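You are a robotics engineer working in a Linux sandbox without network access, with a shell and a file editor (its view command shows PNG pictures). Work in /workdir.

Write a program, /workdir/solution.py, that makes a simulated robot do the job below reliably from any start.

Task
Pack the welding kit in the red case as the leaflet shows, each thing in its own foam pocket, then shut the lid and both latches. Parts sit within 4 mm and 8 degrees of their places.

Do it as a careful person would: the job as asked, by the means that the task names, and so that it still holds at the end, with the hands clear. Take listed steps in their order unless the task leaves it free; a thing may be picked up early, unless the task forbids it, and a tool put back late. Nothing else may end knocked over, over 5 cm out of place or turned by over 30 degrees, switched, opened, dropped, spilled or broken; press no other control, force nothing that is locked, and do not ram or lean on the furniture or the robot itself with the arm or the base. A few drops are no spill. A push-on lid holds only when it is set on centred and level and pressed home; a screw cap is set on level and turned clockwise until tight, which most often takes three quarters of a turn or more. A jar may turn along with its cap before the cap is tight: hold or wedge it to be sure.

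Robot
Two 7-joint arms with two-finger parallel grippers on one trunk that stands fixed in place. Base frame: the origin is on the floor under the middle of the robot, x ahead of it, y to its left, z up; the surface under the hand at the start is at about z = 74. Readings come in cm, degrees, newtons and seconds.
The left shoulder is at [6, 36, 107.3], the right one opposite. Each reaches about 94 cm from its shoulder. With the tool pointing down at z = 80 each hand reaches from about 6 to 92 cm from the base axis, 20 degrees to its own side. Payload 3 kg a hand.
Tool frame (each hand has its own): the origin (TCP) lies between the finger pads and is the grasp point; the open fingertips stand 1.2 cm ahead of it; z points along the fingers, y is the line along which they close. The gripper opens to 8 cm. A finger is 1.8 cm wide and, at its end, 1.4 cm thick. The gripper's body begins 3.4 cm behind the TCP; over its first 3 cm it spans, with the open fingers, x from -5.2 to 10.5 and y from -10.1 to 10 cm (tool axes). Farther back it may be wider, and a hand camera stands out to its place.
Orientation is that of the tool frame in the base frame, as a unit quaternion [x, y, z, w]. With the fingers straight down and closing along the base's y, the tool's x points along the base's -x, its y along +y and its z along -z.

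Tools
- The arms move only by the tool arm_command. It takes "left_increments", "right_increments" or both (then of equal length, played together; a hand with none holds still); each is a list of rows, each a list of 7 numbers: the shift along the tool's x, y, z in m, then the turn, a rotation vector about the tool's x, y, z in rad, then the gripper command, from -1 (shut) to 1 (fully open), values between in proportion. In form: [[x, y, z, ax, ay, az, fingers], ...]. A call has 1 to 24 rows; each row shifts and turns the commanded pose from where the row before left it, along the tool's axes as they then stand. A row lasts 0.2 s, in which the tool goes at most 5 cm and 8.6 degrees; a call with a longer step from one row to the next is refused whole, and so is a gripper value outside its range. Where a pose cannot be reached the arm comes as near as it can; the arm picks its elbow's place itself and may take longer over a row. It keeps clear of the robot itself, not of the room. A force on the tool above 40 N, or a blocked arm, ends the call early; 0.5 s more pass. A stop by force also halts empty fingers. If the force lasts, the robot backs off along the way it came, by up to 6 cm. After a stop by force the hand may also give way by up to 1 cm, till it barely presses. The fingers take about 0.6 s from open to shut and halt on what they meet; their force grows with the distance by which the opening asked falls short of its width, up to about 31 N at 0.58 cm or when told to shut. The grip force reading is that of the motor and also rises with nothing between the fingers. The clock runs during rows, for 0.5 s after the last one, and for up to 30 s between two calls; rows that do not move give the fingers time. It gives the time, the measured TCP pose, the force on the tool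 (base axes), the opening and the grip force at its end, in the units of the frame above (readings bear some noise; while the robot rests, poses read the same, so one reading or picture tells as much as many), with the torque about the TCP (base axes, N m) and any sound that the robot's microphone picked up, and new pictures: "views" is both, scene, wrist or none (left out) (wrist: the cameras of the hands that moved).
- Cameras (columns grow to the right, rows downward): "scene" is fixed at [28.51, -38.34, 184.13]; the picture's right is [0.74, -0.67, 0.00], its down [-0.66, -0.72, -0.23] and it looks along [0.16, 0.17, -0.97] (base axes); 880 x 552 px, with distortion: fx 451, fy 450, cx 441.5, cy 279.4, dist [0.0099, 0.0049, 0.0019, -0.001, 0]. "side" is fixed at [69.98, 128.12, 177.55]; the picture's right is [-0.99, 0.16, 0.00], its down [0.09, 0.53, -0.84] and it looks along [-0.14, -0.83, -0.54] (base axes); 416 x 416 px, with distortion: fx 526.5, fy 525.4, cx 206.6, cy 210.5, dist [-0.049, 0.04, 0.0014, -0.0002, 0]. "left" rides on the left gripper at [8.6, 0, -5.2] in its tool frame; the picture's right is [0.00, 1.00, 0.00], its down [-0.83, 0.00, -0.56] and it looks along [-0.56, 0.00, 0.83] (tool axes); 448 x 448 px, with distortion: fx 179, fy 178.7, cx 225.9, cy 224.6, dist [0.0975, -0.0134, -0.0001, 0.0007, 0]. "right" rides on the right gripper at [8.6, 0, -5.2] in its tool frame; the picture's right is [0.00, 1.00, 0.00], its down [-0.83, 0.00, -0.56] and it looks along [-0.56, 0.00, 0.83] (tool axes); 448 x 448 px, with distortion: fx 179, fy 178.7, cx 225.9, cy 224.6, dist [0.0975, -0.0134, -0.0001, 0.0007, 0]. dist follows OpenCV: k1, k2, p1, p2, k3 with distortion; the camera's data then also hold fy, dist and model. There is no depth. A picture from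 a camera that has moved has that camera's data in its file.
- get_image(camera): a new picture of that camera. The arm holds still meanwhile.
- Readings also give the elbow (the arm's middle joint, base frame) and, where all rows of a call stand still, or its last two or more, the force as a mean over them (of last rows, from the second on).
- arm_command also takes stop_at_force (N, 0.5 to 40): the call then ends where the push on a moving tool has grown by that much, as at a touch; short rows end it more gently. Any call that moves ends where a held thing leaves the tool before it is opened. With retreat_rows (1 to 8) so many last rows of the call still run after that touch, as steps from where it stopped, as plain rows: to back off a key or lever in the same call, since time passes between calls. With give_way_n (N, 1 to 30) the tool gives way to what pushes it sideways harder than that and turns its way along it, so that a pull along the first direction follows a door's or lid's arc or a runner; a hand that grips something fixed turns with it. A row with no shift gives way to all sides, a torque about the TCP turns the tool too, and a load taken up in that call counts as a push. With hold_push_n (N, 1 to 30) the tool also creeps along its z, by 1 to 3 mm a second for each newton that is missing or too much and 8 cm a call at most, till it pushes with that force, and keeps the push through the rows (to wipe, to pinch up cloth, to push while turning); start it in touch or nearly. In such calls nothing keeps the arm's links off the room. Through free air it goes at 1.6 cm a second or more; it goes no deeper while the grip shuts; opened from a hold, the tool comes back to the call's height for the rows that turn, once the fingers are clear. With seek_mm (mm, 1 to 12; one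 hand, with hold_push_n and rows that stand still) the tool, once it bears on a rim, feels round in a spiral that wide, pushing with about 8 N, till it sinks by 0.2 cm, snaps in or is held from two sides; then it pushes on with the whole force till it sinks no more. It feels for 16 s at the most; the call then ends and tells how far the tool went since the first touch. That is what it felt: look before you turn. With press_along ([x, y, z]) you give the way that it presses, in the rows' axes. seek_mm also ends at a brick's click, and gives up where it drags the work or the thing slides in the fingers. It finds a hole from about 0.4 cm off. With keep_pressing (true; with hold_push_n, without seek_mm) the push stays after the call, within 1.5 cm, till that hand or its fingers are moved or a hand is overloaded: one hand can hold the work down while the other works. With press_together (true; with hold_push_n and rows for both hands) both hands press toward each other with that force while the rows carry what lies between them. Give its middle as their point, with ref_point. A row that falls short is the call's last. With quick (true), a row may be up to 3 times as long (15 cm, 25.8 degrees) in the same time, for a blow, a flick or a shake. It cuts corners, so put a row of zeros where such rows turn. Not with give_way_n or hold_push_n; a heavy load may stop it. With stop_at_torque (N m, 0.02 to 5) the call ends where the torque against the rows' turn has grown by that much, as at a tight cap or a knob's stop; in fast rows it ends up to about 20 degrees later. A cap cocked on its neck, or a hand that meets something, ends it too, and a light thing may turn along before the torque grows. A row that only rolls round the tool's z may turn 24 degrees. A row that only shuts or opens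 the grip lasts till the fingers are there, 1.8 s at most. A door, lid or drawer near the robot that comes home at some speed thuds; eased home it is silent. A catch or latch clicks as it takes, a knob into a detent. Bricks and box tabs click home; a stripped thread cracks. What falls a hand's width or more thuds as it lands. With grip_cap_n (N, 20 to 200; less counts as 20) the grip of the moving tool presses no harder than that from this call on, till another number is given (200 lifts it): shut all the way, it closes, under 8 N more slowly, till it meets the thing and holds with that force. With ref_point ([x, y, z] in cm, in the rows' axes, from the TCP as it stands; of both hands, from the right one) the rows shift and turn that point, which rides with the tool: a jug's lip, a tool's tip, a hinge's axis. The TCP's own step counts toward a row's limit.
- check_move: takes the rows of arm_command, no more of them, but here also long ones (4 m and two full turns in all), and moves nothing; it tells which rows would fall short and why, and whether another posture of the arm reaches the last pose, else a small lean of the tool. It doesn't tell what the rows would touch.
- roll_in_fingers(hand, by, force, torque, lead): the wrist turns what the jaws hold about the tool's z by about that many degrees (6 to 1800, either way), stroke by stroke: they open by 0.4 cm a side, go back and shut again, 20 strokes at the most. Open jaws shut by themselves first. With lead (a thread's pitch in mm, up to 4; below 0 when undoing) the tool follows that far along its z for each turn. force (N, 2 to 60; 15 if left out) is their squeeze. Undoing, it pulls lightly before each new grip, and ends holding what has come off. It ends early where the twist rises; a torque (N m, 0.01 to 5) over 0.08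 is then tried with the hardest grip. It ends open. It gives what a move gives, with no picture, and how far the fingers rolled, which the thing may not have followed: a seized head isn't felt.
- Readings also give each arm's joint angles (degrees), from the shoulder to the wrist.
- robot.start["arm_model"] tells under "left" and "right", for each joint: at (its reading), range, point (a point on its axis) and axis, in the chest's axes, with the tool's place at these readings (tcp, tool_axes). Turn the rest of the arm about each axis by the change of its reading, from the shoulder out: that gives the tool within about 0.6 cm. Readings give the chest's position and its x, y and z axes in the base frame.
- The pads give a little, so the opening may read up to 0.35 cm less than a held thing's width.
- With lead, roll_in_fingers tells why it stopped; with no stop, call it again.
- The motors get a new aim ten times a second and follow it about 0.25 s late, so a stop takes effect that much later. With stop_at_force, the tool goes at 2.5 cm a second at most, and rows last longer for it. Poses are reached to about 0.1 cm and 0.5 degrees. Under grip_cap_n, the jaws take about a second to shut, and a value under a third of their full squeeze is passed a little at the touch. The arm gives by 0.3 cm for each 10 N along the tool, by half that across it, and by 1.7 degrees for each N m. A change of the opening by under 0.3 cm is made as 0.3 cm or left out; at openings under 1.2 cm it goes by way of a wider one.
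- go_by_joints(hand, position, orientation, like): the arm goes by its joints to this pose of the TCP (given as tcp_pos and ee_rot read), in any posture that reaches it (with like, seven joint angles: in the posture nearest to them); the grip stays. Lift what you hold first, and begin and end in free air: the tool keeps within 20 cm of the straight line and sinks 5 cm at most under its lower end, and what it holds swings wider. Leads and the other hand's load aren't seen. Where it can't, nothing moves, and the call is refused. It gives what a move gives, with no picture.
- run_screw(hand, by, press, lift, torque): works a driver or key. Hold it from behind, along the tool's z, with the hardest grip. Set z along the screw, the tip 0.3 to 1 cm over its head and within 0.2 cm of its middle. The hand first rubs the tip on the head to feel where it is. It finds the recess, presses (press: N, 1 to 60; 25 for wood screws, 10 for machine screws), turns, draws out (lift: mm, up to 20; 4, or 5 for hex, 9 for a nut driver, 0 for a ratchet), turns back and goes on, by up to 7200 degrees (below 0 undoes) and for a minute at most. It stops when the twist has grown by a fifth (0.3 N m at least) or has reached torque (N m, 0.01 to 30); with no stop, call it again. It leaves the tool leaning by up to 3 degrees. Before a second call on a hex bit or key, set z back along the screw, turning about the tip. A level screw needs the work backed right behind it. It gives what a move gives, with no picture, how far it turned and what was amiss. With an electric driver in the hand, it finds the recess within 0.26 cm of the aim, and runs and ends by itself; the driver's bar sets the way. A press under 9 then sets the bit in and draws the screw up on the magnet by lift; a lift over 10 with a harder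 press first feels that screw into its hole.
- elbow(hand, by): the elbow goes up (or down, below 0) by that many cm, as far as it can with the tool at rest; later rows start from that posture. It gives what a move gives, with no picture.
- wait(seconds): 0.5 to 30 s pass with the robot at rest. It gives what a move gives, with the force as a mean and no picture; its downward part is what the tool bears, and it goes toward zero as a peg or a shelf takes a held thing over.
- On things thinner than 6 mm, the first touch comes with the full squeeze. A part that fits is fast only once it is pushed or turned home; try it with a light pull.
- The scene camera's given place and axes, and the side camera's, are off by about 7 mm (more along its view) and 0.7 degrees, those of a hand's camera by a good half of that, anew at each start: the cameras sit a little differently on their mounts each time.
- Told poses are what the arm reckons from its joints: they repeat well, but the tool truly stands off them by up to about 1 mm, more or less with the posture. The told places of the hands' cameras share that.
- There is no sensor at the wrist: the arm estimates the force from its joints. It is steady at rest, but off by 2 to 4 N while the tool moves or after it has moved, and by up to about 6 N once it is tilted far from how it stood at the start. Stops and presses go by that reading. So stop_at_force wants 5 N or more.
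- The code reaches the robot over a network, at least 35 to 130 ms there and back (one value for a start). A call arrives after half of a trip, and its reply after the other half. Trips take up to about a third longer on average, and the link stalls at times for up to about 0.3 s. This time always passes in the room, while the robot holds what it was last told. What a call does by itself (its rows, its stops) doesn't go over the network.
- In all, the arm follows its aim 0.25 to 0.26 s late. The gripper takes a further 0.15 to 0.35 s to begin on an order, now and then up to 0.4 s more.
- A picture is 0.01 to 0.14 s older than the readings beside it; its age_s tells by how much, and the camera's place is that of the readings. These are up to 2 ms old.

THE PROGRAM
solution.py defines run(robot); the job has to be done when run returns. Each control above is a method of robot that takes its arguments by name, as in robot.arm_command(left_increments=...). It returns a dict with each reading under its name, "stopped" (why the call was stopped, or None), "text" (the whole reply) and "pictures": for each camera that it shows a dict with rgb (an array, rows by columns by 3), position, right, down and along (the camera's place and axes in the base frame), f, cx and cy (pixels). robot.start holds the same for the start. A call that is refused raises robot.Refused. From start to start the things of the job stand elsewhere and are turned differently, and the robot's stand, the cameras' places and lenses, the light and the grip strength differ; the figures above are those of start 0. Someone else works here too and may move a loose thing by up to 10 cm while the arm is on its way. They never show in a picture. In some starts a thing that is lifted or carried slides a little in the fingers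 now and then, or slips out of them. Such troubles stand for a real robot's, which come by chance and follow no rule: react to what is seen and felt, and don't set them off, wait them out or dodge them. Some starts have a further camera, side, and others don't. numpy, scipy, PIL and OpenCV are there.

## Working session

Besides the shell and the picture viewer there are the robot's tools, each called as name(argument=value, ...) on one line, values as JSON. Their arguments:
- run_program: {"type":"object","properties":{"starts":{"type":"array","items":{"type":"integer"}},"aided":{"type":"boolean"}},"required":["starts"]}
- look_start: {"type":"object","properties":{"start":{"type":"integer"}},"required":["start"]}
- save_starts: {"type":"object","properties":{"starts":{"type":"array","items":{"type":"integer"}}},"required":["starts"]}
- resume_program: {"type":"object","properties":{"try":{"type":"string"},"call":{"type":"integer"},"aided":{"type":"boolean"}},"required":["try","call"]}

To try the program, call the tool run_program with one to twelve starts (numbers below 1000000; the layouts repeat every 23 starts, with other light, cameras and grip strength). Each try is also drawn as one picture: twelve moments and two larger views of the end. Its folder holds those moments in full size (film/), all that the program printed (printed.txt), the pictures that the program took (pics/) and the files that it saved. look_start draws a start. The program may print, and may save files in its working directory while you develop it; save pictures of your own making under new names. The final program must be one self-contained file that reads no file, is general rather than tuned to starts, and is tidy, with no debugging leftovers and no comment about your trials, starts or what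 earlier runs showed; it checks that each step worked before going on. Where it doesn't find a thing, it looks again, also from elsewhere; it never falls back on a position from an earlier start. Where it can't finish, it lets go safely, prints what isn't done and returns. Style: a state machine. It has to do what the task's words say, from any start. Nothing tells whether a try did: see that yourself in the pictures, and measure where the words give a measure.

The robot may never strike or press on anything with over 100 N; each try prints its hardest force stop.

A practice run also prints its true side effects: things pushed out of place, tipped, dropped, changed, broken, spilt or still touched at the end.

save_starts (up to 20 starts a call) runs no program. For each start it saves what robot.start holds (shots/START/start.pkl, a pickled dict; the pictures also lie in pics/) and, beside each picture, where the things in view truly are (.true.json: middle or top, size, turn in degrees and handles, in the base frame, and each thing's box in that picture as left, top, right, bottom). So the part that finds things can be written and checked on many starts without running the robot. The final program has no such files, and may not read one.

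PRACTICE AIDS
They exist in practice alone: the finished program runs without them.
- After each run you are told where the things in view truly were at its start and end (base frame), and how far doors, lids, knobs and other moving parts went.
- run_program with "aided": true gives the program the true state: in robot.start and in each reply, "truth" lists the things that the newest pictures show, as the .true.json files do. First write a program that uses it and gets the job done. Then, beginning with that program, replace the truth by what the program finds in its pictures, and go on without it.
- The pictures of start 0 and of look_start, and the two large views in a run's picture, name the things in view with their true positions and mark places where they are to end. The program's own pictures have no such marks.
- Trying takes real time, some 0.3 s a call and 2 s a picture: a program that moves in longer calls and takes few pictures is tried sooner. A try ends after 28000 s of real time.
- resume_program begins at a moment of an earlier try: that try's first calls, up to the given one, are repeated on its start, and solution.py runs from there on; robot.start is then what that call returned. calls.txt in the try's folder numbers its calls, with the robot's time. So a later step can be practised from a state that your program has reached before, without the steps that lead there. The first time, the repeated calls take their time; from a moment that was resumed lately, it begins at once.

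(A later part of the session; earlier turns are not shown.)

```bash
cd /workdir; cat src/a_geometry.py src/b_models.py
```

```text
"""Packs the pipe welding kit into its case, shuts the lid and closes both latches.

Lengths are in cm and angles in degrees. A frame is a 4 x 4 matrix. The case's frame lies in
the middle of the foam's top, with x toward the hinge and z up. A part's frame lies under its
middle as it stands in its pocket.
"""
import itertools
from collections import Counter
from dataclasses import dataclass, replace
from enum import Enum, auto
from functools import lru_cache

import cv2
import numpy as np
from scipy import ndimage
from scipy.sparse.csgraph import dijkstra
from scipy.spatial.distance import cdist
from scipy.spatial.transform import Rotation


# ---------------------------------------------------------------------------- geometry

def frame(at=(0, 0, 0), turn=(0, 0, 0)):
    """The frame at a point, turned by a rotation vector."""
    result = np.eye(4)
    result[:3, :3] = cv2.Rodrigues(np.radians(np.asarray(turn, float)))[0]
    result[:3, 3] = at
    return result


def shift(x=0.0, y=0.0, z=0.0):
    return frame((x, y, z))


def spin(x=0.0, y=0.0, z=0.0):
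    return frame(turn=(x, y, z))


def inverse(pose):
    return np.linalg.inv(pose)


def carry(pose, points):
    return np.asarray(points, float) @ pose[:3, :3].T + pose[:3, 3]


def unit(vectors):
    return vectors / np.maximum(np.linalg.norm(vectors, axis=-1, keepdims=True), 1e-9)


def turn_of(pose):
    return Rotation.from_matrix(pose[:3, :3]).as_rotvec(degrees=True)


def heading(pose):
    return np.degrees(np.arctan2(pose[1, 0], pose[0, 0]))


def level(pose, height):
    """The frame set upright at a height."""
    return frame((*pose[:2, 3], height), (0, 0, heading(pose)))


def slant(pose):
    """The angle between a frame's z and the vertical, up or down."""
    return np.degrees(np.arccos(min(1.0, abs(pose[2, 2]))))


def apart(a, b):
    """The distance and the angle between two frames."""
    return np.linalg.norm(a[:3, 3] - b[:3, 3]), np.linalg.norm(turn_of(inverse(a) @ b))


def turned(pose, turn):
    """The frame turned about its own origin by a rotation vector in the outer axes."""
    return frame(pose[:3, 3], turn) @ shift(*-pose[:3, 3]) @ pose


def turn_between(a, b):
    """The shortest rotation vector that takes the direction a to b."""
    axis = np.cross(a, b)
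    return unit(axis) * np.degrees(np.arctan2(np.linalg.norm(axis), np.dot(a, b)))


def tool(at, yaw=0.0, lean=(0, 0, 0)):
    """A tool pose with the fingers down. At yaw 0 its camera is on the robot's side."""
    return frame(at, lean) @ spin(z=yaw) @ spin(y=180)


def circle(count):
    angles = np.arange(count) * 2 * np.pi / count
    return np.c_[np.cos(angles), np.sin(angles), np.zeros(count)]


def spread(low, high, step):
    """The middles of equal stretches, none longer than step, from low to high."""
    count = max(1, int(np.ceil((high - low) / step)))
    return low + (np.arange(count) + 0.5) * (high - low) / count


@dataclass
class Solid:
    """A box, or a cylinder about its frame's z."""
    pose: np.ndarray
    half: np.ndarray
    round: bool = False
    colour: str = ""

    def moved(self, pose):
        return replace(self, pose=pose @ self.pose)

    def local(self, points):
        return (points - self.pose[:3, 3]) @ self.pose[:3, :3]

    def distance(self, points):
        local = np.abs(self.local(points))
        x, y, z = local[..., 0], local[..., 1], local[..., 2] - self.half[2]
        x, y = (np.hypot(x, y) - self.half[0], -np.inf) if self.round else (x - self.half[0], y - self.half[1])
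        return (np.sqrt(np.maximum(x, 0) ** 2 + np.maximum(y, 0) ** 2 + np.maximum(z, 0) ** 2)
                + np.minimum(np.maximum(np.maximum(x, y), z), 0))

    def met(self, eye, points, grow=0.0):
        """Where each ray enters, as a share of the way from eye to its point, else infinity."""
        start = self.local(eye)
        way = self.local(points) - start + 1e-9
        half = np.maximum(self.half + grow, 1e-3)
        a, b = (-half - start) / way, (half - start) / way
        enter, leave = np.minimum(a, b).max(-1), np.maximum(a, b).min(-1)
        if self.round:
            square = way[..., 0] ** 2 + way[..., 1] ** 2
            middle = -(way[..., :2] @ start[:2]) / square
            depth = middle ** 2 - (start[:2] @ start[:2] - half[0] ** 2) / square
            reach = np.sqrt(np.maximum(depth, 0))
            enter, leave = np.maximum(enter, middle - reach), np.minimum(leave, middle + reach)
        return np.where((enter < leave) & (leave > 0), enter, np.inf)

    def shell(self, step):
        """Points all over the surface."""
        lines = [np.linspace(-h, h, int(np.ceil(2 * h / step)) + 1) for h in self.half]
        if self.round:
            ring = circle(max(8, int(2 * np.pi * self.half[0] / step))) * self.half[0]
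            points = np.vstack([ring + (0, 0, z) for z in lines[2]])
        else:
            points = np.stack(np.meshgrid(*lines), -1).reshape(-1, 3)
            points = points[np.isclose(np.abs(points), self.half).any(1)]
        return carry(self.pose, points)

    def outline(self, eye, step):
        """Points on the outline as seen from eye: their places, tangents and outward ways."""
        eye, half, axes, found = self.local(eye), self.half, np.eye(3), []
        if self.round:
            ring = circle(max(12, int(2 * np.pi * half[0] / step)))
            side_seen = ring @ eye > half[0]
            for sign in (-1, 1):
                rim = ring[side_seen != (sign * eye[2] > half[2])]
                found.append((rim * half[0] + sign * half[2] * axes[2], np.cross(axes[2], rim),
                              rim + sign * axes[2]))
            off = np.hypot(eye[0], eye[1])
            for sign in (-1, 1) if off > half[0] else ():
                angle = np.arctan2(eye[1], eye[0]) + sign * np.arccos(half[0] / off)
                out = np.array([np.cos(angle), np.sin(angle), 0])
                points = out * half[0] + spread(-half[2], half[2], step)[:, None] * axes[2]
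                found.append((points, points * 0 + axes[2], points * 0 + out))
        else:
            for k, a, b in itertools.product(range(3), (-1, 1), (-1, 1)):
                i, j = (k + 1) % 3, (k + 2) % 3
                if (a * eye[i] > half[i]) != (b * eye[j] > half[j]):
                    out = a * axes[i] + b * axes[j]
                    points = out * half + spread(-half[k], half[k], step)[:, None] * axes[k]
                    found.append((points, points * 0 + axes[k], points * 0 + out))
        points, along, out = (np.vstack(column) for column in zip(*found or [np.zeros((3, 0, 3))]))
        return carry(self.pose, points), along @ self.pose[:3, :3].T, out @ self.pose[:3, :3].T


def box(x0, x1, y0, y1, z0, z1, colour=""):
    low, high = np.array([x0, y0, z0], float), np.array([x1, y1, z1], float)
    return Solid(frame((low + high) / 2), np.abs(high - low) / 2, False, colour)


def rod(start, end, radius, colour=""):
    start, end = np.asarray(start, float), np.asarray(end, float)
    half = np.array([radius, radius, np.linalg.norm(end - start) / 2])
    return Solid(frame((start + end) / 2, turn_between((0, 0, 1), end - start)), half, True, colour)


def disc(radius, z0, z1, colour="", x=0.0, y=0.0):
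    return rod((x, y, z0), (x, y, z1), radius, colour)


def moved(pose, solids):
    return [solid.moved(pose) for solid in solids]


def distance(solids, points):
    """How far each point is from the nearest of the solids."""
    return np.min([solid.distance(points) for solid in solids], axis=0)


def cloud(solids, step):
    return np.vstack([solid.shell(step) for solid in solids])


class Skin:
    """The points of a surface, gathered in patches so that far ones are ruled out quickly."""

    def __init__(self, points, cell):
        patch = np.unique(np.floor(points / cell), axis=0, return_inverse=True)[1].ravel()
        sizes = np.bincount(patch)
        self.points = np.array([np.resize(points[patch == k], (sizes.max(), 3)) for k in range(len(sizes))])
        self.middles = (self.points.min(1) + self.points.max(1)) / 2
        self.radii = np.linalg.norm(self.points - self.middles[:, None], axis=-1).max(1)
        self.middle = (points.min(0) + points.max(0)) / 2
        self.radius = np.linalg.norm(points - self.middle, axis=1).max()

    def clearance(self, solids, poses, enough):
        """For each pose, how far the surface stays from the solids, up to enough."""
        least = np.full(len(poses), float(enough))
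        turns, places = poses[:, :3, :3].transpose(0, 2, 1), poses[:, None, :3, 3]
        middle, middles = self.middle @ turns + places[:, 0], self.middles @ turns + places
        centres, sizes = np.array([(solid.pose[:3, 3], solid.half) for solid in solids]).transpose(1, 0, 2)
        gaps = cdist(centres, middle).min(1, initial=np.inf) - np.linalg.norm(sizes, axis=1) - self.radius
        for solid in itertools.compress(solids, gaps < enough):
            near = np.flatnonzero((solid.distance(middle) - self.radius < least) & (least > -0.5))
            rows, patches = np.nonzero(solid.distance(middles[near]) - self.radii < least[near, None])
            if len(rows):
                points = self.points[patches] @ turns[near[rows]] + places[near[rows]]
                np.minimum.at(least, near[rows], solid.distance(points).min(1))
        return least


def hidden(solids, eye, points, grow=0.0, share=1.0):
    """Which of the points the solids hide from the eye."""
    result = np.zeros(points.shape[:-1], bool)
    for solid in solids:
        result |= solid.met(eye, points, grow) < share
    return result


# ---------------------------------------------------------------------------- the hand

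FINGERTIP = 1.2
FULL_OPENING = 8.0
CAMERA_AT = np.array([8.6, 0.0, -5.2])
CAMERA_SLANT = 34.0
PALM = [box(-2.1, 2.1, -10.1, 10.1, -10, -3.4), box(-3.1, 3.1, -5, 5, -10, -6.5), box(-5.2, -2, -1.5, 1.5, -8, -4.1)]
CAMERA_BODY = [box(-1.3, 1.3, -1.6, 1.6, -1.9, 0).moved(frame(CAMERA_AT, (0, -CAMERA_SLANT, 0))),
               rod((8, 0, -7), (2.5, 0, -9.5), 0.6)]
WRIST = [disc(4.7, -27, -10), box(-3.4, 3.4, -9.5, 0, -14.9, -10.3), box(-1.2, 1.2, 0, 10.2, -12.7, -10)]
FINGER = [box(-0.9, 0.9, 0, 1.4, -0.6, FINGERTIP), box(-1, 1, 0, 1.8, -2.15, -0.6), box(-1.05, 1.05, 0, 2.7, -3.4, -2.15),
          box(-0.95, 0.95, -0.7, 0, -2.6, 0).moved(frame((0, 1.4, 0.1), (30, 0, 0)))]


def fingers(opening):
    return moved(shift(y=opening / 2), FINGER) + moved(spin(z=180) @ shift(y=opening / 2), FINGER)


# ---------------------------------------------------------------------------- the case and the bench

BENCH_HEIGHT = 74.0
FOAM_HEIGHT = 2.18
FOAM_TOP = BENCH_HEIGHT + FOAM_HEIGHT
RIM = 1.0
HINGE = (12.0, 0.0, RIM)
LID_OPEN = 105.0
LATCHES = (-11.0, 11.0)


def walls(z0, z1):
    return [box(-11.7, -11.3, -19.2, 19.2, z0, z1), box(11.3, 11.7, -19.2, 19.2, z0, z1),
            box(-11.7, 11.7, -19.2, -18.8, z0, z1), box(-11.7, 11.7, 18.8, 19.2, z0, z1)]


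FOAM = box(-11.3, 11.3, -18.8, 18.8, -FOAM_HEIGHT, 0)
SUNK_FOAM = box(-11.3, 11.3, -18.8, 18.8, -FOAM_HEIGHT, -0.15)
TRAY = walls(-FOAM_HEIGHT, RIM) + [box(-13.2, -11.7, -5.2, 5.2, -1.2, 0.2)]
LID = walls(RIM, 4.8) + [box(-11.7, 11.7, -19.2, 19.2, 4.4, 4.8)]
FLAPS = [box(-17.3, -11.7, y - 1.5, y + 1.5, 2.2, 3.4) for y in LATCHES]

BENCH = box(-21.6, 47.6, -45.7, 150, -6, -FOAM_HEIGHT)
STAND = [box(26.2, 47.6, -25.5, 25.5, 16.2, 18), box(26.2, 47.6, -25.5, -23.7, -FOAM_HEIGHT, 18),
         box(26.2, 47.6, 23.7, 25.5, -FOAM_HEIGHT, 18)]
LEAFLET = box(0, 8, -22.5, 21, 0, 31).moved(shift(26.4, 0, 18.2) @ spin(y=31))
FURNITURE = STAND + [LEAFLET, box(-60, 50, -56, -45.7, -20, 100), box(47.6, 58, -50, 150, -20, 100),
                     box(14, 47.6, 49, 66, -FOAM_HEIGHT, 5.5), box(13, 47.6, 64, 110, -FOAM_HEIGHT, 9),
                     box(24, 47.6, 60, 110, 9, 45)]


def lid_frame(angle):
    """How the lid is moved from shut when it stands open by an angle."""
    return frame(HINGE, (0, angle, 0)) @ inverse(frame(HINGE))


def polygon_edges(corners, step=0.3):
    """Points along a clockwise polygon: their places, tangents and outward ways."""
    corners = np.c_[corners, np.zeros(len(corners))]
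    points, along = [], []
    for a, b in zip(corners, np.roll(corners, -1, 0)):
        length = np.linalg.norm(b - a)
        if length > 0.8:
            points.append(a + spread(0.15, length - 0.15, step)[:, None] * unit(b - a))
            along.append(points[-1] * 0 + unit(b - a))
    return np.vstack(points), np.vstack(along), np.cross((0, 0, 1), np.vstack(along))


def oblong_edges(x0, x1, y0, y1):
    return polygon_edges([(x1, y1), (x1, y0), (x0, y0), (x0, y1)])


def circle_edges(x, y, radius, z=0.0):
    ring = circle(max(12, int(radius * 20)))
    return ring * radius + (x, y, z), np.cross((0, 0, 1), ring), ring


def carry_edges(pose, edges):
    points, along, out, contrast = edges
    return carry(pose, points), along @ pose[:3, :3].T, out @ pose[:3, :3].T, contrast


def joined(edge_sets):
    return tuple(np.vstack(column) for column in zip(*edge_sets))


def painted(edges, colour):
    """Edges, with the contrast of the colour that lies inside them."""
    return (*edges, np.tile(CONTRASTS[colour], (len(edges[0]), 1)))


# ---------------------------------------------------------------------------- the kit

# How the colour just outside a thing differs from its own. The fourth figure takes a step of either sign.
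CONTRASTS = {"dark": (0.33, 0.33, 0.33, 0), "hole": (0.33, 0.33, 0.33, 0), "white": (-0.33, -0.33, -0.33, 0),
             "metal": (0, 0, 0, 1), "blue": (0.6, 0.3, -0.9, 0), "yellow": (-0.3, -0.3, 0.6, 0),
             "orange": (-0.7, 0.25, 0.45, 0), "green": (0.45, -0.9, 0.45, 0), "wood": (-0.7, 0, 0.7, 0)}
HUES = {"blue": (-136, 30), "yellow": (50, 14), "orange": (26, 13), "green": (143, 30), "wood": (36, 14)}


@dataclass
class Grip:
    """Where the fingertips take a part, and how wide it is there. At yaw 0 they close along its y.

    They may also close askew on a bar, which turns it into line, lean sideways on a round one,
    and take a thin one off their middle.
    """
    at: tuple
    width: float
    yaws: tuple = tuple(range(0, 360, 15))
    skews: tuple = ()
    leans: tuple = ()
    offsets: tuple = ()


SKEWS = (-58, -48, -35, -20, 20, 35, 48, 58)
LEANS = (-10, -5, 5, 10)


@dataclass(eq=False)
class Kind:
    """A sort of part, with its pockets (x, y, yaw). It looks the same after a turn by repeat.

    Pressed on at one of its tops, it can be drawn along the bench toward one of the headings in pulls.
    """
    name: str
    solids: list
    grips: list
    pockets: list
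    depth: float = 1.6
    repeat: float = 0.0
    outlines: list = None
    focus: float = 1.3
    tops: tuple = ()
    pulls: tuple = ()

    def __post_init__(self):
        self.shell = cloud(self.solids, 0.6)
        self.skin = Skin(self.shell[self.shell[:, 2] > 0.3], 2.0)
        self.height = self.shell[:, 2].max()
        self.colours = {solid.colour for solid in self.solids} - {""}
        self.colours -= {"hole", "metal"} if self.colours & {"dark", "green"} else set()
        self.radius = np.hypot(*self.shell[:, :2].T).max()
        self.outlines = self.outlines or [circle_edges(x, y, self.radius + 0.06) for x, y, _ in self.pockets]

    def edges(self, eye):
        """The edges that show from eye."""
        found = []
        for solid in self.solids:
            if solid.colour:
                edges = painted(solid.outline(eye, np.clip(self.radius / 8, 0.12, 0.5)), solid.colour)
                alike = [other for other in self.solids if other is not solid and other.colour == solid.colour]
                lost = hidden(alike, eye, edges[0], -0.01, np.inf) | hidden(self.solids, eye, edges[0], -0.03)
                found.append([column[~lost] for column in edges])
        return joined(found)


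def mark(radius, z, colour, x=0.0, y=0.0):
    return disc(radius, z, z + 0.01, colour, x, y)


def cup(size, radius, height, bore, y):
    return Kind(f"{size} cup die", [disc(radius, 0, height, "dark"), mark(bore, height, "hole")],
                [Grip((0, 0, 1.9), 2 * radius)], [(-3.23, y, 0)])


def nose(size, radius, shoulder, height, tip, y):
    return Kind(f"{size} nose die",
                [disc(radius, 0, shoulder, "dark"), disc(tip, shoulder, height, "dark"), mark(0.41, height, "hole")],
                [Grip((0, 0, shoulder + 0.3), 2 * tip)], [(-8.63, y, 0)])


WELDER = Kind(
    "welder",
    [box(-5.31, -0.6, -4.73, 5.01, 0.1, 4.15, "green"), rod((-0.6, 2.35, 2.15), (11.1, 2.35, 2.15), 1.69, "green"),
     box(-5.67, -4.5, -5.24, -0.06, 3.9, 4.2, "green"), box(-6.7, -4.5, -5.24, 0, 0, 3.7),
     box(-7.45, -5.31, 0.2, 4.7, 0.4, 3.8), box(-14.55, -7.45, 0.69, 4.19, 1.25, 2.97, "metal"),
     mark(0.36, 2.97, "hole", -12.95, 2.4), mark(0.36, 2.97, "hole", -10.36, 2.4),
     box(0.7, 13.2, -5, -1.6, 0, 2.8), box(11.1, 14.6, -2, 3.2, 1, 2.7), disc(1.35, 4.15, 5.9, "", -2.7, -0.15)],
    [Grip((-3.68, -1.3, 2.85), 6.16, (90, 270))], [(5.6, 3.48, -90)], 1.6, 360,
    [polygon_edges([(9.9, 18.22), (9.9, 11.07), (10.41, 11.07), (10.41, 8.95), (10.81, 8.95), (10.81, 3.9),
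                    (9.92, 3.9), (9.92, -7.86), (8.86, -7.86), (8.86, -11.26), (3.51, -11.26), (3.51, -9.76),
                    (0.46, -9.76), (0.46, 2.91), (3.81, 2.91), (3.81, -7.78), (6.05, -7.78), (6.05, 3.9),
                    (0.19, 3.9), (0.19, 10.33), (5.56, 10.33), (5.56, 11.07), (6.07, 11.07), (6.07, 18.22)])], 3.3)
CUPS = [cup("small", 1.58, 3.1, 1.1, 15.845), cup("medium", 1.88, 3.2, 1.35, 10.54),
        cup("large", 2.28, 3.42, 1.69, 4.433)]
NOSES = [nose("small", 1.58, 1.88, 3.48, 0.91, 15.84), nose("medium", 1.88, 2.0, 3.6, 1.18, 10.535),
         nose("large", 2.28, 2.05, 3.78, 1.53, 4.433)]
COUPLER = Kind("coupler", [disc(1.44, 0, 3.38), mark(1.44, 3.39, "white"), mark(0.98, 3.4, "hole")],
               [Grip((0, 0, 1.9), 2.88)], [(2.98, 16.055, 0), (2.98, 12.25, 0)], focus=3.3)
BOLT = Kind("bolt", [disc(0.3, 0, 2.5, "metal"), disc(0.65, 2.5, 3.3, "metal"), mark(0.33, 3.3, "hole")],
            [Grip((0, 0, 2.3), 1.3, offsets=(-0.6, 0.6))], [(2.185, y, 0) for y in (-12.785, -14.988, -17.19)],
            outlines=[circle_edges(2.185, y, 0.39) for y in (-12.785, -14.988, -17.19)], focus=3.3)
TAPE = Kind(
    "tape measure",
    [box(-2.45, 2.45, -2.45, 0.25, 0, 2.6, "yellow"), disc(2.2, 0, 2.6, "yellow", 0.25, 0.25),
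     disc(1.3, 0, 2.6, "yellow", -1.15, 1.15), box(-2.45, 0.25, 0, 1.15, 0, 2.6, "yellow"),
     box(-1.15, 0.25, 0, 2.45, 0, 2.6, "yellow"), mark(1.46, 2.6, "dark")],
    [Grip((0, -0.4, 1.7), 4.9, (90, 270), (-15, 15)), Grip((-0.4, 0, 1.7), 4.9, (0, 180), (-15, 15))],
    [(7.595, -14.99, -90)], 1.2, 360,
    [oblong_edges(5.01, 10.18, -17.58, -12.4)], tops=((0, 0, 2.6),), pulls=tuple(range(0, 360, 30)))
MARKER = Kind(
    "marker", [box(-0.75, 0.75, -5, 1.8, 1.02, 1.06, "white"), box(-0.31, 0.31, -5, 1.8, 1.06, 1.5, "white"),
               box(-0.7, 0.7, -5, 1.8, 0, 1.02), rod((0, 1.8, 0.75), (0, 5, 0.75), 0.77, "dark")],
    [Grip((0, y, 0.45), 1.5, (90, 270), SKEWS, LEANS) for y in (0, -1.5, 1.5, -2.8, 2.8, -4, 4)],
    [(-5.625, -0.965, -90)], 0.7, 360,
    [oblong_edges(-10.71, -0.54, -1.85, -0.08)],
    tops=tuple((0, y, 1.5) for y in (0, -2, 2.5, -4, 4)), pulls=(90, 270, 70, 110, 250, 290))
FOOT = Kind("stand foot", [box(-4, 4, -1, 1, 0, 2.2, "blue"), mark(0.4, 2.2, "white")],
            [Grip((x, 0, 1.6), 2.0, (0, 180), SKEWS) for x in (0, -1.5, 1.5, -2.8, 2.8)],
            [(-2.02, -8.27, 90), (-8.82, -8.27, 90)], 1.0, 180,
            [oblong_edges(-3.085, -0.96, -12.335, -4.21), oblong_edges(-9.88, -7.755, -12.335, -4.21)],
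            tops=tuple((x, 0, 2.2) for x in (0, -2.5, 2.5)), pulls=(0, 180, -15, 15, 165, 195))
KEY = Kind(
    "key", [rod((0, -3.6, 0.8), (0, 3.6, 0.8), 0.8, "orange"), rod((0.8, 0, 0.76), (11.2, 0, 0.3), 0.3, "dark")],
    [Grip((0, y, 0.5), 1.6, (90, 270), SKEWS) for y in (-1.7, 1.7, -2.6, 2.6)]
    + [Grip((x, 0, 0.2), 0.6, (0, 180), SKEWS) for x in (2.6, 4.5)], [(-5.425, -16.275, 90)], 0.95, 360,
    [polygon_edges([(-1.74, -15.39), (-1.74, -17.16), (-9.09, -17.16), (-9.09, -15.39), (-5.88, -15.39),
                    (-5.88, -4.87), (-4.99, -4.87), (-4.99, -15.39)])],
    tops=tuple((0, y, 1.6) for y in (0, -2.5, 2.5)), pulls=(0, 45, 90, 270, 315))
KIT = [WELDER, *CUPS, *NOSES, COUPLER, BOLT, TAPE, MARKER, FOOT, KEY]  # In the order of the leaflet.
BLOCK = Kind("wooden block", [box(-4.6, 4.6, -1.35, 1.35, 0, 1.8, "wood")], [], [], repeat=180)


@dataclass(eq=False)
class Pocket:
    """A pocket in the foam: the frame of its part in the case's, and the edges of its mouth."""
    kind: Kind
    pose: np.ndarray
    edges: tuple


POCKETS = [Pocket(kind, frame((x, y, -kind.depth), (0, 0, yaw)), painted(outline, "dark"))
           for kind in KIT for (x, y, yaw), outline in zip(kind.pockets, kind.outlines)]
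```

```bash
cd /workdir; cat src/c_vision.py src/d_arm.py
```

```text
# ---------------------------------------------------------------------------- pictures

def camera_frame(picture):
    axes = np.array([picture["right"], picture["down"], picture["along"]], float).T
    return frame(picture["position"], Rotation.from_matrix(axes).as_rotvec(degrees=True))


class View:
    """A hand camera's picture, balanced so that the grey of the bench is about 1."""

    def __init__(self, picture, arm):
        self.arm, self.tool = arm, arm.pose
        self.cover = moved(arm.pose, PALM + fingers(arm.width))
        self.focal = np.array([picture["f"], picture.get("fy", picture["f"])], float)
        self.centre = np.array([picture["cx"], picture["cy"]], float)
        self.lens = picture.get("dist", [0] * 5)
        image = np.asarray(picture["rgb"], np.float32)
        pixels = image[:image.shape[0] * 3 // 5:4, ::4].reshape(-1, 3)
        plain = pixels[(np.ptp(pixels, axis=1) < 0.3 * pixels.max(1)) & (pixels.max(1) > 50)]
        self.image = cv2.GaussianBlur(image / np.median(plain if len(plain) > 50 else pixels + 1, 0), (0, 0), 0.6)

    @property
    def pose(self):
        return self.tool @ self.arm.camera @ self.arm.mount

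    @property
    def eye(self):
        return self.pose[:3, 3]

    def project(self, points, pose=None):
        pose = self.pose if pose is None else pose
        local = (points - pose[:3, 3]) @ pose[:3, :3]
        x, y = np.moveaxis(np.clip(local[..., :2] / np.maximum(local[..., 2:], 1e-3), -1.6, 1.6), -1, 0)
        k1, k2, p1, p2, k3 = self.lens
        r = x * x + y * y
        gain = 1 + r * (k1 + r * (k2 + r * k3))
        bent = [x * gain + 2 * p1 * x * y + p2 * (r + 2 * x * x), y * gain + 2 * p2 * x * y + p1 * (r + 2 * y * y)]
        return np.stack(bent, -1) * self.focal + self.centre

    def sample(self, pixels):
        pixels = pixels.astype(np.float32)
        return cv2.remap(self.image, pixels[..., 0], pixels[..., 1], cv2.INTER_CUBIC, None, cv2.BORDER_REPLICATE)

    def sees(self, points, solids=(), grow=0.15):
        pixels = self.project(points)
        inside = ((pixels > 5) & (pixels < np.array(self.image.shape[1::-1]) - 6)).all(-1)
        inside &= (points - self.eye) @ self.pose[:3, 2] > 2
        inside[inside] = ~(hidden(self.cover, self.eye, points[inside], 0.3)
                           | hidden(solids, self.eye, points[inside], grow))
        return inside

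    def edges(self, points, along, out, contrast, reach):
        """Looks across each model edge, up to reach pixels, for the strongest step of its contrast.

        Gives where that lies, the way across the edge and how clear the step is, from 0 to 1.
        """
        pixels = self.project(points)
        tangent = unit(self.project(points + 0.01 * along) - pixels)
        across = tangent[:, ::-1] * (1, -1)
        across *= np.sign(((self.project(points + 0.01 * out) - pixels) * across).sum(1, keepdims=True) + 1e-12)
        offsets = np.arange(-round(reach * 4) - 4, round(reach * 4) + 5) / 4
        lines = pixels[:, None] + offsets[:, None] * across[:, None]
        colours = sum(self.sample(lines + side * tangent[:, None]) for side in (-1, 0, 1)) / 3
        steps = colours[:, 6:] - colours[:, :-6]
        steps = (steps * contrast[:, None, :3]).sum(-1) + np.abs(steps.mean(-1)) * contrast[:, 3:]
        best, rows = steps[:, 1:-1].argmax(1) + 1, np.arange(len(points))
        before, peak, after = (steps[rows, best + k] for k in (-1, 0, 1))
        clear = np.clip(peak / (colours.mean((1, 2)) + 0.15) / 0.04 - 0.4, 0, 1) * (peak >= np.maximum(before, after))
        offset = offsets[best + 3] + (clear > 0) * (after - before) / (8 * np.abs(2 * peak - before - after) + 1e-9)
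        return pixels + offset[:, None] * across, across, clear


def adjust(misses, weights, start, doubt, scale):
    """The values near zero, within their doubt, that make the misses (pixels) small; outliers count little."""
    values = start.copy()
    for _ in range(3):
        miss = misses(values)
        slopes = np.stack([(misses(values + step) - miss) / 1e-3 for step in np.eye(len(values)) * 1e-3], 1)
        weighted = slopes.T * weights / (1 + (miss / scale) ** 2) ** 2
        values -= np.linalg.solve(weighted @ slopes + np.diag(doubt ** -2), weighted @ miss + values / doubt ** 2)
    return values


@dataclass
class Fit:
    """A fitted frame, the share of the edges in view that agree with it, and how many were in view."""
    pose: np.ndarray
    agreement: float = 0.0
    count: int = 0


def fit(views, model, pose, doubt, reaches, solids=(), axes=np.eye(4), arm=None):
    """Fits a thing's frame to the edges of its model, and the mount of an arm's camera if one is given.

    The doubt tells how far the thing may be shifted along the axes, and turned about them.
    """
    pivot = axes.copy()
    pivot[:3, 3] = pose[:3, 3]
    rest = inverse(pivot) @ pose
    doubt = np.r_[doubt, [0.3] * 3 + [0.5] * 3 if arm else []]
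    values = np.r_[np.zeros(6), np.r_[arm.mount[:3, 3], turn_of(arm.mount)] if arm else []]

    def placed(v):
        return pivot @ frame(v[:3], v[3:6]) @ rest

    def misses(v):
        now, mount = placed(v), frame(v[6:9], v[9:]) if arm else None
        return np.concatenate([
            ((view.project(carry(now, points), view.tool @ arm.camera @ mount if arm else None) - found) * across).sum(1)
            for view, points, found, across, _ in matches])

    for reach in reaches:
        pose, matches = placed(values), []
        for view in views:
            edges = model(carry(inverse(pose), view.eye))
            points, along, out, contrast = (column[view.sees(carry(pose, edges[0]), solids)] for column in edges)
            if len(points):
                matches.append((view, points, *view.edges(
                    carry(pose, points), along @ pose[:3, :3].T, out @ pose[:3, :3].T, contrast, reach)))
        if not matches:
            return Fit(pose)
        clear = np.concatenate([match[-1] for match in matches])
        values = adjust(misses, 2 * clear, values, doubt, max(0.6, reach / 2))
        if arm:
            arm.mount = frame(values[6:9], values[9:])
    slack = np.concatenate([0.3 + 0.025 * view.focal[0] / np.linalg.norm(carry(pose, points) - view.eye, axis=1)
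                            for view, points, *_ in matches])
    return Fit(placed(values), np.mean(clear * np.clip(2 - np.abs(misses(values)) / slack, 0, 1)), len(clear))


def plane_points(pose, xs, ys, z):
    return carry(pose, np.stack([*np.meshgrid(xs, ys), np.full((len(ys), len(xs)), z)], -1))


def redness(colours):
    red, green, blue = np.moveaxis(colours, -1, 0)
    return np.clip(((red - np.maximum(green, blue)) / (red + 0.1) - 0.25) * 5, 0, 1) * (green < 1.4 * blue + 0.05)


def spot_case(view):
    """The case's frame, roughly, from its red rim."""
    cell = 0.3
    xs, ys = np.arange(0, 100, cell), np.arange(-80, 50, cell)
    points = plane_points(np.eye(4), xs, ys, BENCH_HEIGHT + FOAM_HEIGHT + RIM)
    red = (redness(view.sample(view.project(points))) * view.sees(points)).astype(np.float32)
    span = np.arange(-90, 91) * cell
    best = (-np.inf, None)
    for yaw in np.arange(-45, 46, 1.5):
        local = np.abs(plane_points(spin(z=-yaw), span, span, 0))
        inset = np.minimum(11.5 - local[..., 0], 19 - local[..., 1])
        rim, within = np.abs(inset) < 0.3, (inset > 1.2) & (inset < 3)
        match = cv2.filter2D(red, -1, (rim / rim.sum() - within / within.sum()).astype(np.float32),
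                             borderType=cv2.BORDER_CONSTANT)
        row, column = np.unravel_index(match.argmax(), match.shape)
        if match.max() > best[0]:
            best = match.max(), frame((xs[column], ys[row], BENCH_HEIGHT + FOAM_HEIGHT), (0, 0, yaw))
    return best[1]


class TopView:
    """The views merged into one picture from above, sharp at a height over the bench."""

    CELL = 0.2

    def __init__(self, views, bench, height, solids):
        xs, ys = np.arange(-21.2, 46, self.CELL), np.arange(-45, 58, self.CELL)
        points = plane_points(bench, xs, ys, height - FOAM_HEIGHT)
        total, weights = np.zeros(points.shape), np.full(points.shape[:2], 1e-12)
        for view in views:
            far = np.linalg.norm(view.eye - points, axis=-1)
            steep = (view.eye[2] - points[..., 2]) / far
            seen = (steep > 0.45) & (far < 42)
            seen[seen] = view.sees(points[seen], solids)
            weight = seen * steep ** 10 / far ** 2
            total += weight[..., None] * view.sample(view.project(points))
            weights += weight
        self.points, self.seen, self.yaw = points, weights > 1e-9, heading(bench)
        nearest = ndimage.distance_transform_edt(~self.seen, return_distances=False, return_indices=True)
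        shades = np.log(np.maximum(total / weights[..., None], 0) + 0.1)[tuple(nearest)].astype(np.float32)
        self.light = shades.mean(-1)
        self.tint = (shades - self.light[..., None]) @ np.exp(np.radians([0, 120, 240]) * 1j)

    def showing(self, colour):
        """How strongly each cell shows a colour."""
        if colour in HUES:
            hue, spread_of_hue = HUES[colour]
            off = np.angle(self.tint * np.exp(-1j * np.radians(hue)), deg=True)
            return np.minimum(np.abs(self.tint), 0.7) * np.exp(-(off / spread_of_hue) ** 2)
        return self.light * (-1 if colour in ("dark", "hole") else 1) - 0.5 * np.abs(self.tint)

    def match(self, kind, rest):
        """How well the kind's colours match at each cell, with its frame at rest over that cell."""
        cells = int((kind.radius + 3) / self.CELL)
        points = plane_points(np.eye(4), *[np.arange(-cells, cells + 1) * self.CELL] * 2, 0)
        tops = np.array([solid.moved(rest).met(np.array([0, 0, 1e3]), points) for solid in kind.solids])
        colours = np.where(np.isfinite(tops.min(0)), np.array([s.colour for s in kind.solids])[tops.argmin(0)], "")
        scores = []
        for colour in kind.colours:
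            inside = (colours == colour) | (colours == "hole") & (colour == "dark")
            if inside.any():
                around = ndimage.binary_dilation(inside, iterations=2 if kind.radius < 1.5 else 4) & ~inside
                scores.append(cv2.filter2D(self.showing(colour).astype(np.float32), -1,
                                           (inside / inside.sum() - around / around.sum()).astype(np.float32)))
        return np.prod(np.maximum(scores, 0), axis=0) ** (1 / len(scores))

    def guesses(self, kind, rest, free, count):
        """Frames in which a part of that kind may rest, at up to count places among the free cells."""
        yaws = np.arange(0, kind.repeat or (1 if rest[2, 2] > 0.9 else 360), 10)
        scores = np.array([self.match(kind, spin(z=yaw) @ rest) for yaw in yaws])
        best = scores.max(0) * (self.seen & free)
        rows, columns = np.nonzero((best == ndimage.maximum_filter(best, 13)) & (best > 0.02))
        for k in np.argsort(-best[rows, columns])[:count]:
            by_yaw = scores[:, rows[k], columns[k]]
            peaks = (by_yaw >= np.maximum(np.roll(by_yaw, 1), np.roll(by_yaw, -1))) & (by_yaw > 0.85 * by_yaw.max())
            for yaw in yaws[peaks][np.argsort(-by_yaw[peaks])[:4]]:
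                yield frame((*self.points[rows[k], columns[k], :2], BENCH_HEIGHT), (0, 0, self.yaw + yaw)) @ rest


# ---------------------------------------------------------------------------- the arms

class Setback(Exception):
    """A step did not work out as planned."""


class NoWay(Setback):
    """No move could be planned."""


@dataclass
class Load:
    """A part in the fingers: its frame in the tool's, its width, and how well the camera saw it there."""
    kind: Kind
    pose: np.ndarray
    width: float
    agreement: float = 0.0


class Arm:
    """One arm: its readings, its kinematics with the elbow up, and its moves."""

    BODY = Skin(cloud(PALM + CAMERA_BODY + WRIST, 1.1), 3.5)
    FINGER = Skin(cloud(FINGER, 0.4), 1.2)
    ELBOW_PLAY = np.array([0.5, 0.5, 1, 1, 1, 1.5, 1.5, 1.5, 1.5, 1.5, 1])
    CENTRING = np.array([0, 0, 1.0, 0, 0.15, 0, 0])
    JOINT_MARGINS = np.array([[10, -10], [8, -8], [20, -20], [30, -3], [20, -20], [8, -8], [10, -10]])

    def __init__(self, robot, side):
        self.robot, self.side = robot, side
        model = robot.start["arm_model"][side]
        chest = frame(robot.start["chest position"])
        chest[:3, :3] = np.transpose(robot.start["chest axes"])
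        self.rest_angles = np.array(model["at"], float)
        self.limits = np.array(model["range"], float) + self.JOINT_MARGINS
        self.pivots = carry(chest, model["point"])
        self.axes = unit(np.array(model["axis"]) @ chest[:3, :3].T)
        self.shoulder, self.sense = self.pivots[0], np.sign(self.axes[0, 2])
        self.column = disc(11, -35, 8).moved(frame(self.shoulder))
        self.parking = tool(self.shoulder + (32, 0, 20))
        self.sounds = ""
        self.read(robot.start)
        self.camera = inverse(self.pose) @ camera_frame(robot.start["pictures"][side])
        self.mount = np.eye(4)
        self.load = None
        self.rest_pose = self.aim = self.pose
        self.opening = min(self.width, FULL_OPENING)

    def read(self, reply):
        self.reply = reply
        self.pose = frame(reply[self.side + "_tcp_pos"],
                          Rotation.from_quat(reply[self.side + "_ee_rot"]).as_rotvec(degrees=True))
        self.width = reply[self.side + "_width"]
        self.force = np.array(reply[self.side + "_contact_force"], float)
        self.angles = np.array(reply[self.side + "_joint angles"], float)
        self.sounds += "".join(line for line in reply["text"].splitlines() if "heard" in line)

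    @property
    def holds_load(self):
        return self.width > self.load.width - min(0.8, 0.6 * self.load.width)

    # Kinematics

    def chain(self, angles):
        """The joints' points and axes and the tool's pose, for each row of joint angles."""
        motion = np.tile(np.eye(4), (len(angles), 1, 1))
        pivots, axes = [], []
        for pivot, axis, change in zip(self.pivots, self.axes, np.radians(angles - self.rest_angles).T):
            pivots.append(motion[:, :3, :3] @ pivot + motion[:, :3, 3])
            axes.append(motion[:, :3, :3] @ axis)
            step = np.tile(np.eye(4), (len(angles), 1, 1))
            step[:, :3, :3] = Rotation.from_rotvec(change[:, None] * axis).as_matrix()
            step[:, :3, 3] = pivot - step[:, :3, :3] @ pivot
            motion = motion @ step
        return np.stack(pivots, 1), np.stack(axes, 1), motion @ self.rest_pose

    def postures(self, poses):
        """The joint angles for each pose, and whether they are well in range."""
        poses = np.array(poses)
        wrists = poses[:, :3, 3] - 21 * poses[:, :3, 2] - self.shoulder
        bearing = np.degrees(np.arctan2(wrists[:, 1], wrists[:, 0]))
        yaw = np.degrees(np.arctan2(-poses[:, 0, 1] - poses[:, 1, 0], poses[:, 1, 1] - poses[:, 0, 0]))
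        middle = self.limits[6].mean()
        angles = np.tile([0.0, 0, 0, 125, 0, 55, 0], (len(poses), 1))
        angles[:, 0] = self.sense * bearing
        angles[:, 6] = self.sense * (bearing - yaw)
        for pull in np.geomspace(0.3, 3e-4, 14):
            pivots, axes, reached = self.chain(angles)
            twist = Rotation.from_matrix(poses[:, :3, :3] @ reached[:, :3, :3].transpose(0, 2, 1)).as_rotvec()
            miss = np.c_[(poses - reached)[:, :3, 3] / 30, twist]
            slopes = np.concatenate([np.cross(axes, reached[:, None, :3, 3] - pivots) / 30, axes], 2)
            change = np.linalg.solve(slopes @ slopes.transpose(0, 2, 1) + pull * np.diag(self.CENTRING + 0.02),
                                     slopes @ miss[..., None] - pull * (self.CENTRING * np.radians(angles))[..., None])
            angles += np.degrees(np.clip(change[..., 0], -0.5, 0.5))
        angles[:, 6] = middle + (angles[:, 6] - middle + 180) % 360 - 180
        inside = ((angles >= self.limits[:, 0]) & (angles <= self.limits[:, 1])).all(1)
        return angles, inside & (np.abs(miss).max(1) < 0.002)

    def links(self, angles):
        """Balls that cover the links: their middles for each row of joint angles, and their radii."""
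        pivots, axes, _ = self.chain(angles)
        wrist, inward, back = pivots[:, 5], axes[:, 5] * self.sense, unit(pivots[:, 3] - pivots[:, 5])
        back = axes[:, 4] * np.sign((axes[:, 4] * back).sum(1, keepdims=True))
        balls = [(wrist + along * back + aside * inward, radius) for along, aside, radius in (
            (0, 1, 5.5), (0, 7.5, 5.8), (7, 7.5, 5.5), (14, 5, 6.5), (21, 1.5, 7), (29, 0, 7), (36, 0, 7.5))]
        balls += [(pivots[:, 3] + aside * axes[:, 3], 7.5) for aside in (-5, 5)]
        balls += [(pivots[:, 2], 7.5), ((pivots[:, 2] + pivots[:, 0]) / 2, 7)]
        return np.stack([middle for middle, _ in balls], 1), np.array([radius for _, radius in balls])

    def hand_room(self, poses, solids, opening, load=None, enough=1.5):
        """How much room the hand has to spare at each pose; below zero if it touches."""
        aside = np.zeros_like(poses)
        aside[:, :3, 3] = poses[:, :3, 1] * np.reshape(opening, (-1, 1)) / 2
        skins = [(poses, self.BODY, 0.3), (poses + aside, self.FINGER, 0), ((poses - aside) @ spin(z=180), self.FINGER, 0)]
        spare = np.full(len(poses), float(enough))
        for at, skin, pad in skins + ([(poses @ load.pose, load.kind.skin, 0)] if load else []):
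            free = spare > -0.5
            spare[free] = np.minimum(spare[free], skin.clearance(solids + [self.column], at[free], enough + pad) - pad)
        return spare

    def link_room(self, angles, solids):
        middles, radii = self.links(angles)
        return (distance(solids, middles) - radii - self.ELBOW_PLAY).min(1)

    def room_in(self, angles, solids, opening, load=None, enough=1.5):
        """How much room the whole arm has to spare in each posture."""
        return np.minimum(self.link_room(angles, solids),
                          self.hand_room(self.chain(angles)[2], solids, opening, load, enough))

    def room(self, poses, solids, opening, load=None, enough=1.5):
        """How much room the whole arm has to spare at each pose; below zero where it cannot reach."""
        poses = np.reshape(poses, (-1, 4, 4))
        spare = self.hand_room(poses, solids, opening, load, enough)
        free = spare > -0.3
        if free.any():
            angles, reachable = self.postures(poses[free])
            spare[free] = np.where(reachable, np.minimum(spare[free], self.link_room(angles, solids)), -1)
        return spare

    def solids(self, pose=None):
        """The arm as an obstacle, where it is or with its tool at a pose."""
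        middles, radii = self.links(self.angles[None] if pose is None else self.postures([pose])[0])
        hand = PALM + CAMERA_BODY + WRIST + fingers(self.width)
        hand += moved(self.load.pose, self.load.kind.solids) if self.load else []
        return (moved(self.pose if pose is None else pose, hand) + [self.column]
                + [disc(r + 1, -r, r).moved(frame(middle)) for middle, r in zip(middles[0], radii)])

    # Moves

    def command(self, rows, **options):
        self.read(self.robot.arm_command(**{self.side + "_increments": rows}, **options))
        return self.reply["stopped"]

    def row(self, step=np.eye(4)):
        return [*map(float, step[:3, 3] / 100), *map(float, np.radians(turn_of(step))),
                float(np.clip(2 * self.opening / FULL_OPENING - 1, -1, 1))]

    def travel(self, *goals, step=2.0, turn=4.0, **options):
        """Goes straight through the poses, in rows of at most step and turn. Tells whether it was stopped."""
        poses = [self.aim]
        for goal in goals:
            start, change = poses[-1], inverse(poses[-1]) @ goal
            count = max(1, int(np.ceil(max(np.divide(apart(start, goal), (step, turn))) - 1e-6)))
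            poses += [start @ frame(change[:3, 3] * share, turn_of(change) * share)
                      for share in np.arange(1, count + 1) / count]
        rows = [self.row(inverse(a) @ b) for a, b in zip(poses, poses[1:])]
        for first in range(0, len(rows), 24):
            if self.command(rows[first:first + 24], **options):
                self.aim = self.pose
                return True
        self.aim = poses[-1]
        return False

    def move(self, *goals, **options):
        """Goes straight through the poses, where nothing should be in the way."""
        self.travel(*goals, **options)
        self.check_arrival()

    def swing(self, pose, angles):
        """Goes by the joints to a pose in a posture."""
        self.read(self.robot.go_by_joints(hand=self.side, position=pose[:3, 3].tolist(), like=angles.tolist(),
                                          orientation=Rotation.from_matrix(pose[:3, :3]).as_quat().tolist()))
        self.aim = pose
        self.check_arrival()

    def check_arrival(self):
        far, angle = apart(self.pose, self.aim)
        if self.load and not self.holds_load:
            raise Setback(f"the {self.load.kind.name} has slipped out of the fingers")
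        if self.reply["stopped"] or far > 1.0 or angle > 4:
            self.aim = self.pose
            raise Setback(f"the {self.side} arm did not get through ({self.reply['stopped'] or 'out of reach'})")

    def grip(self, opening, squeeze=200):
        self.opening = float(np.clip(opening, 0, FULL_OPENING))
        self.command([self.row()] * 4, grip_cap_n=squeeze)

    def release(self, gap):
        self.grip(self.load.width + gap + 0.2)
        self.load = None

    def look(self):
        self.command([self.row()], views="wrist")
        return View(self.reply["pictures"][self.side], self)
```

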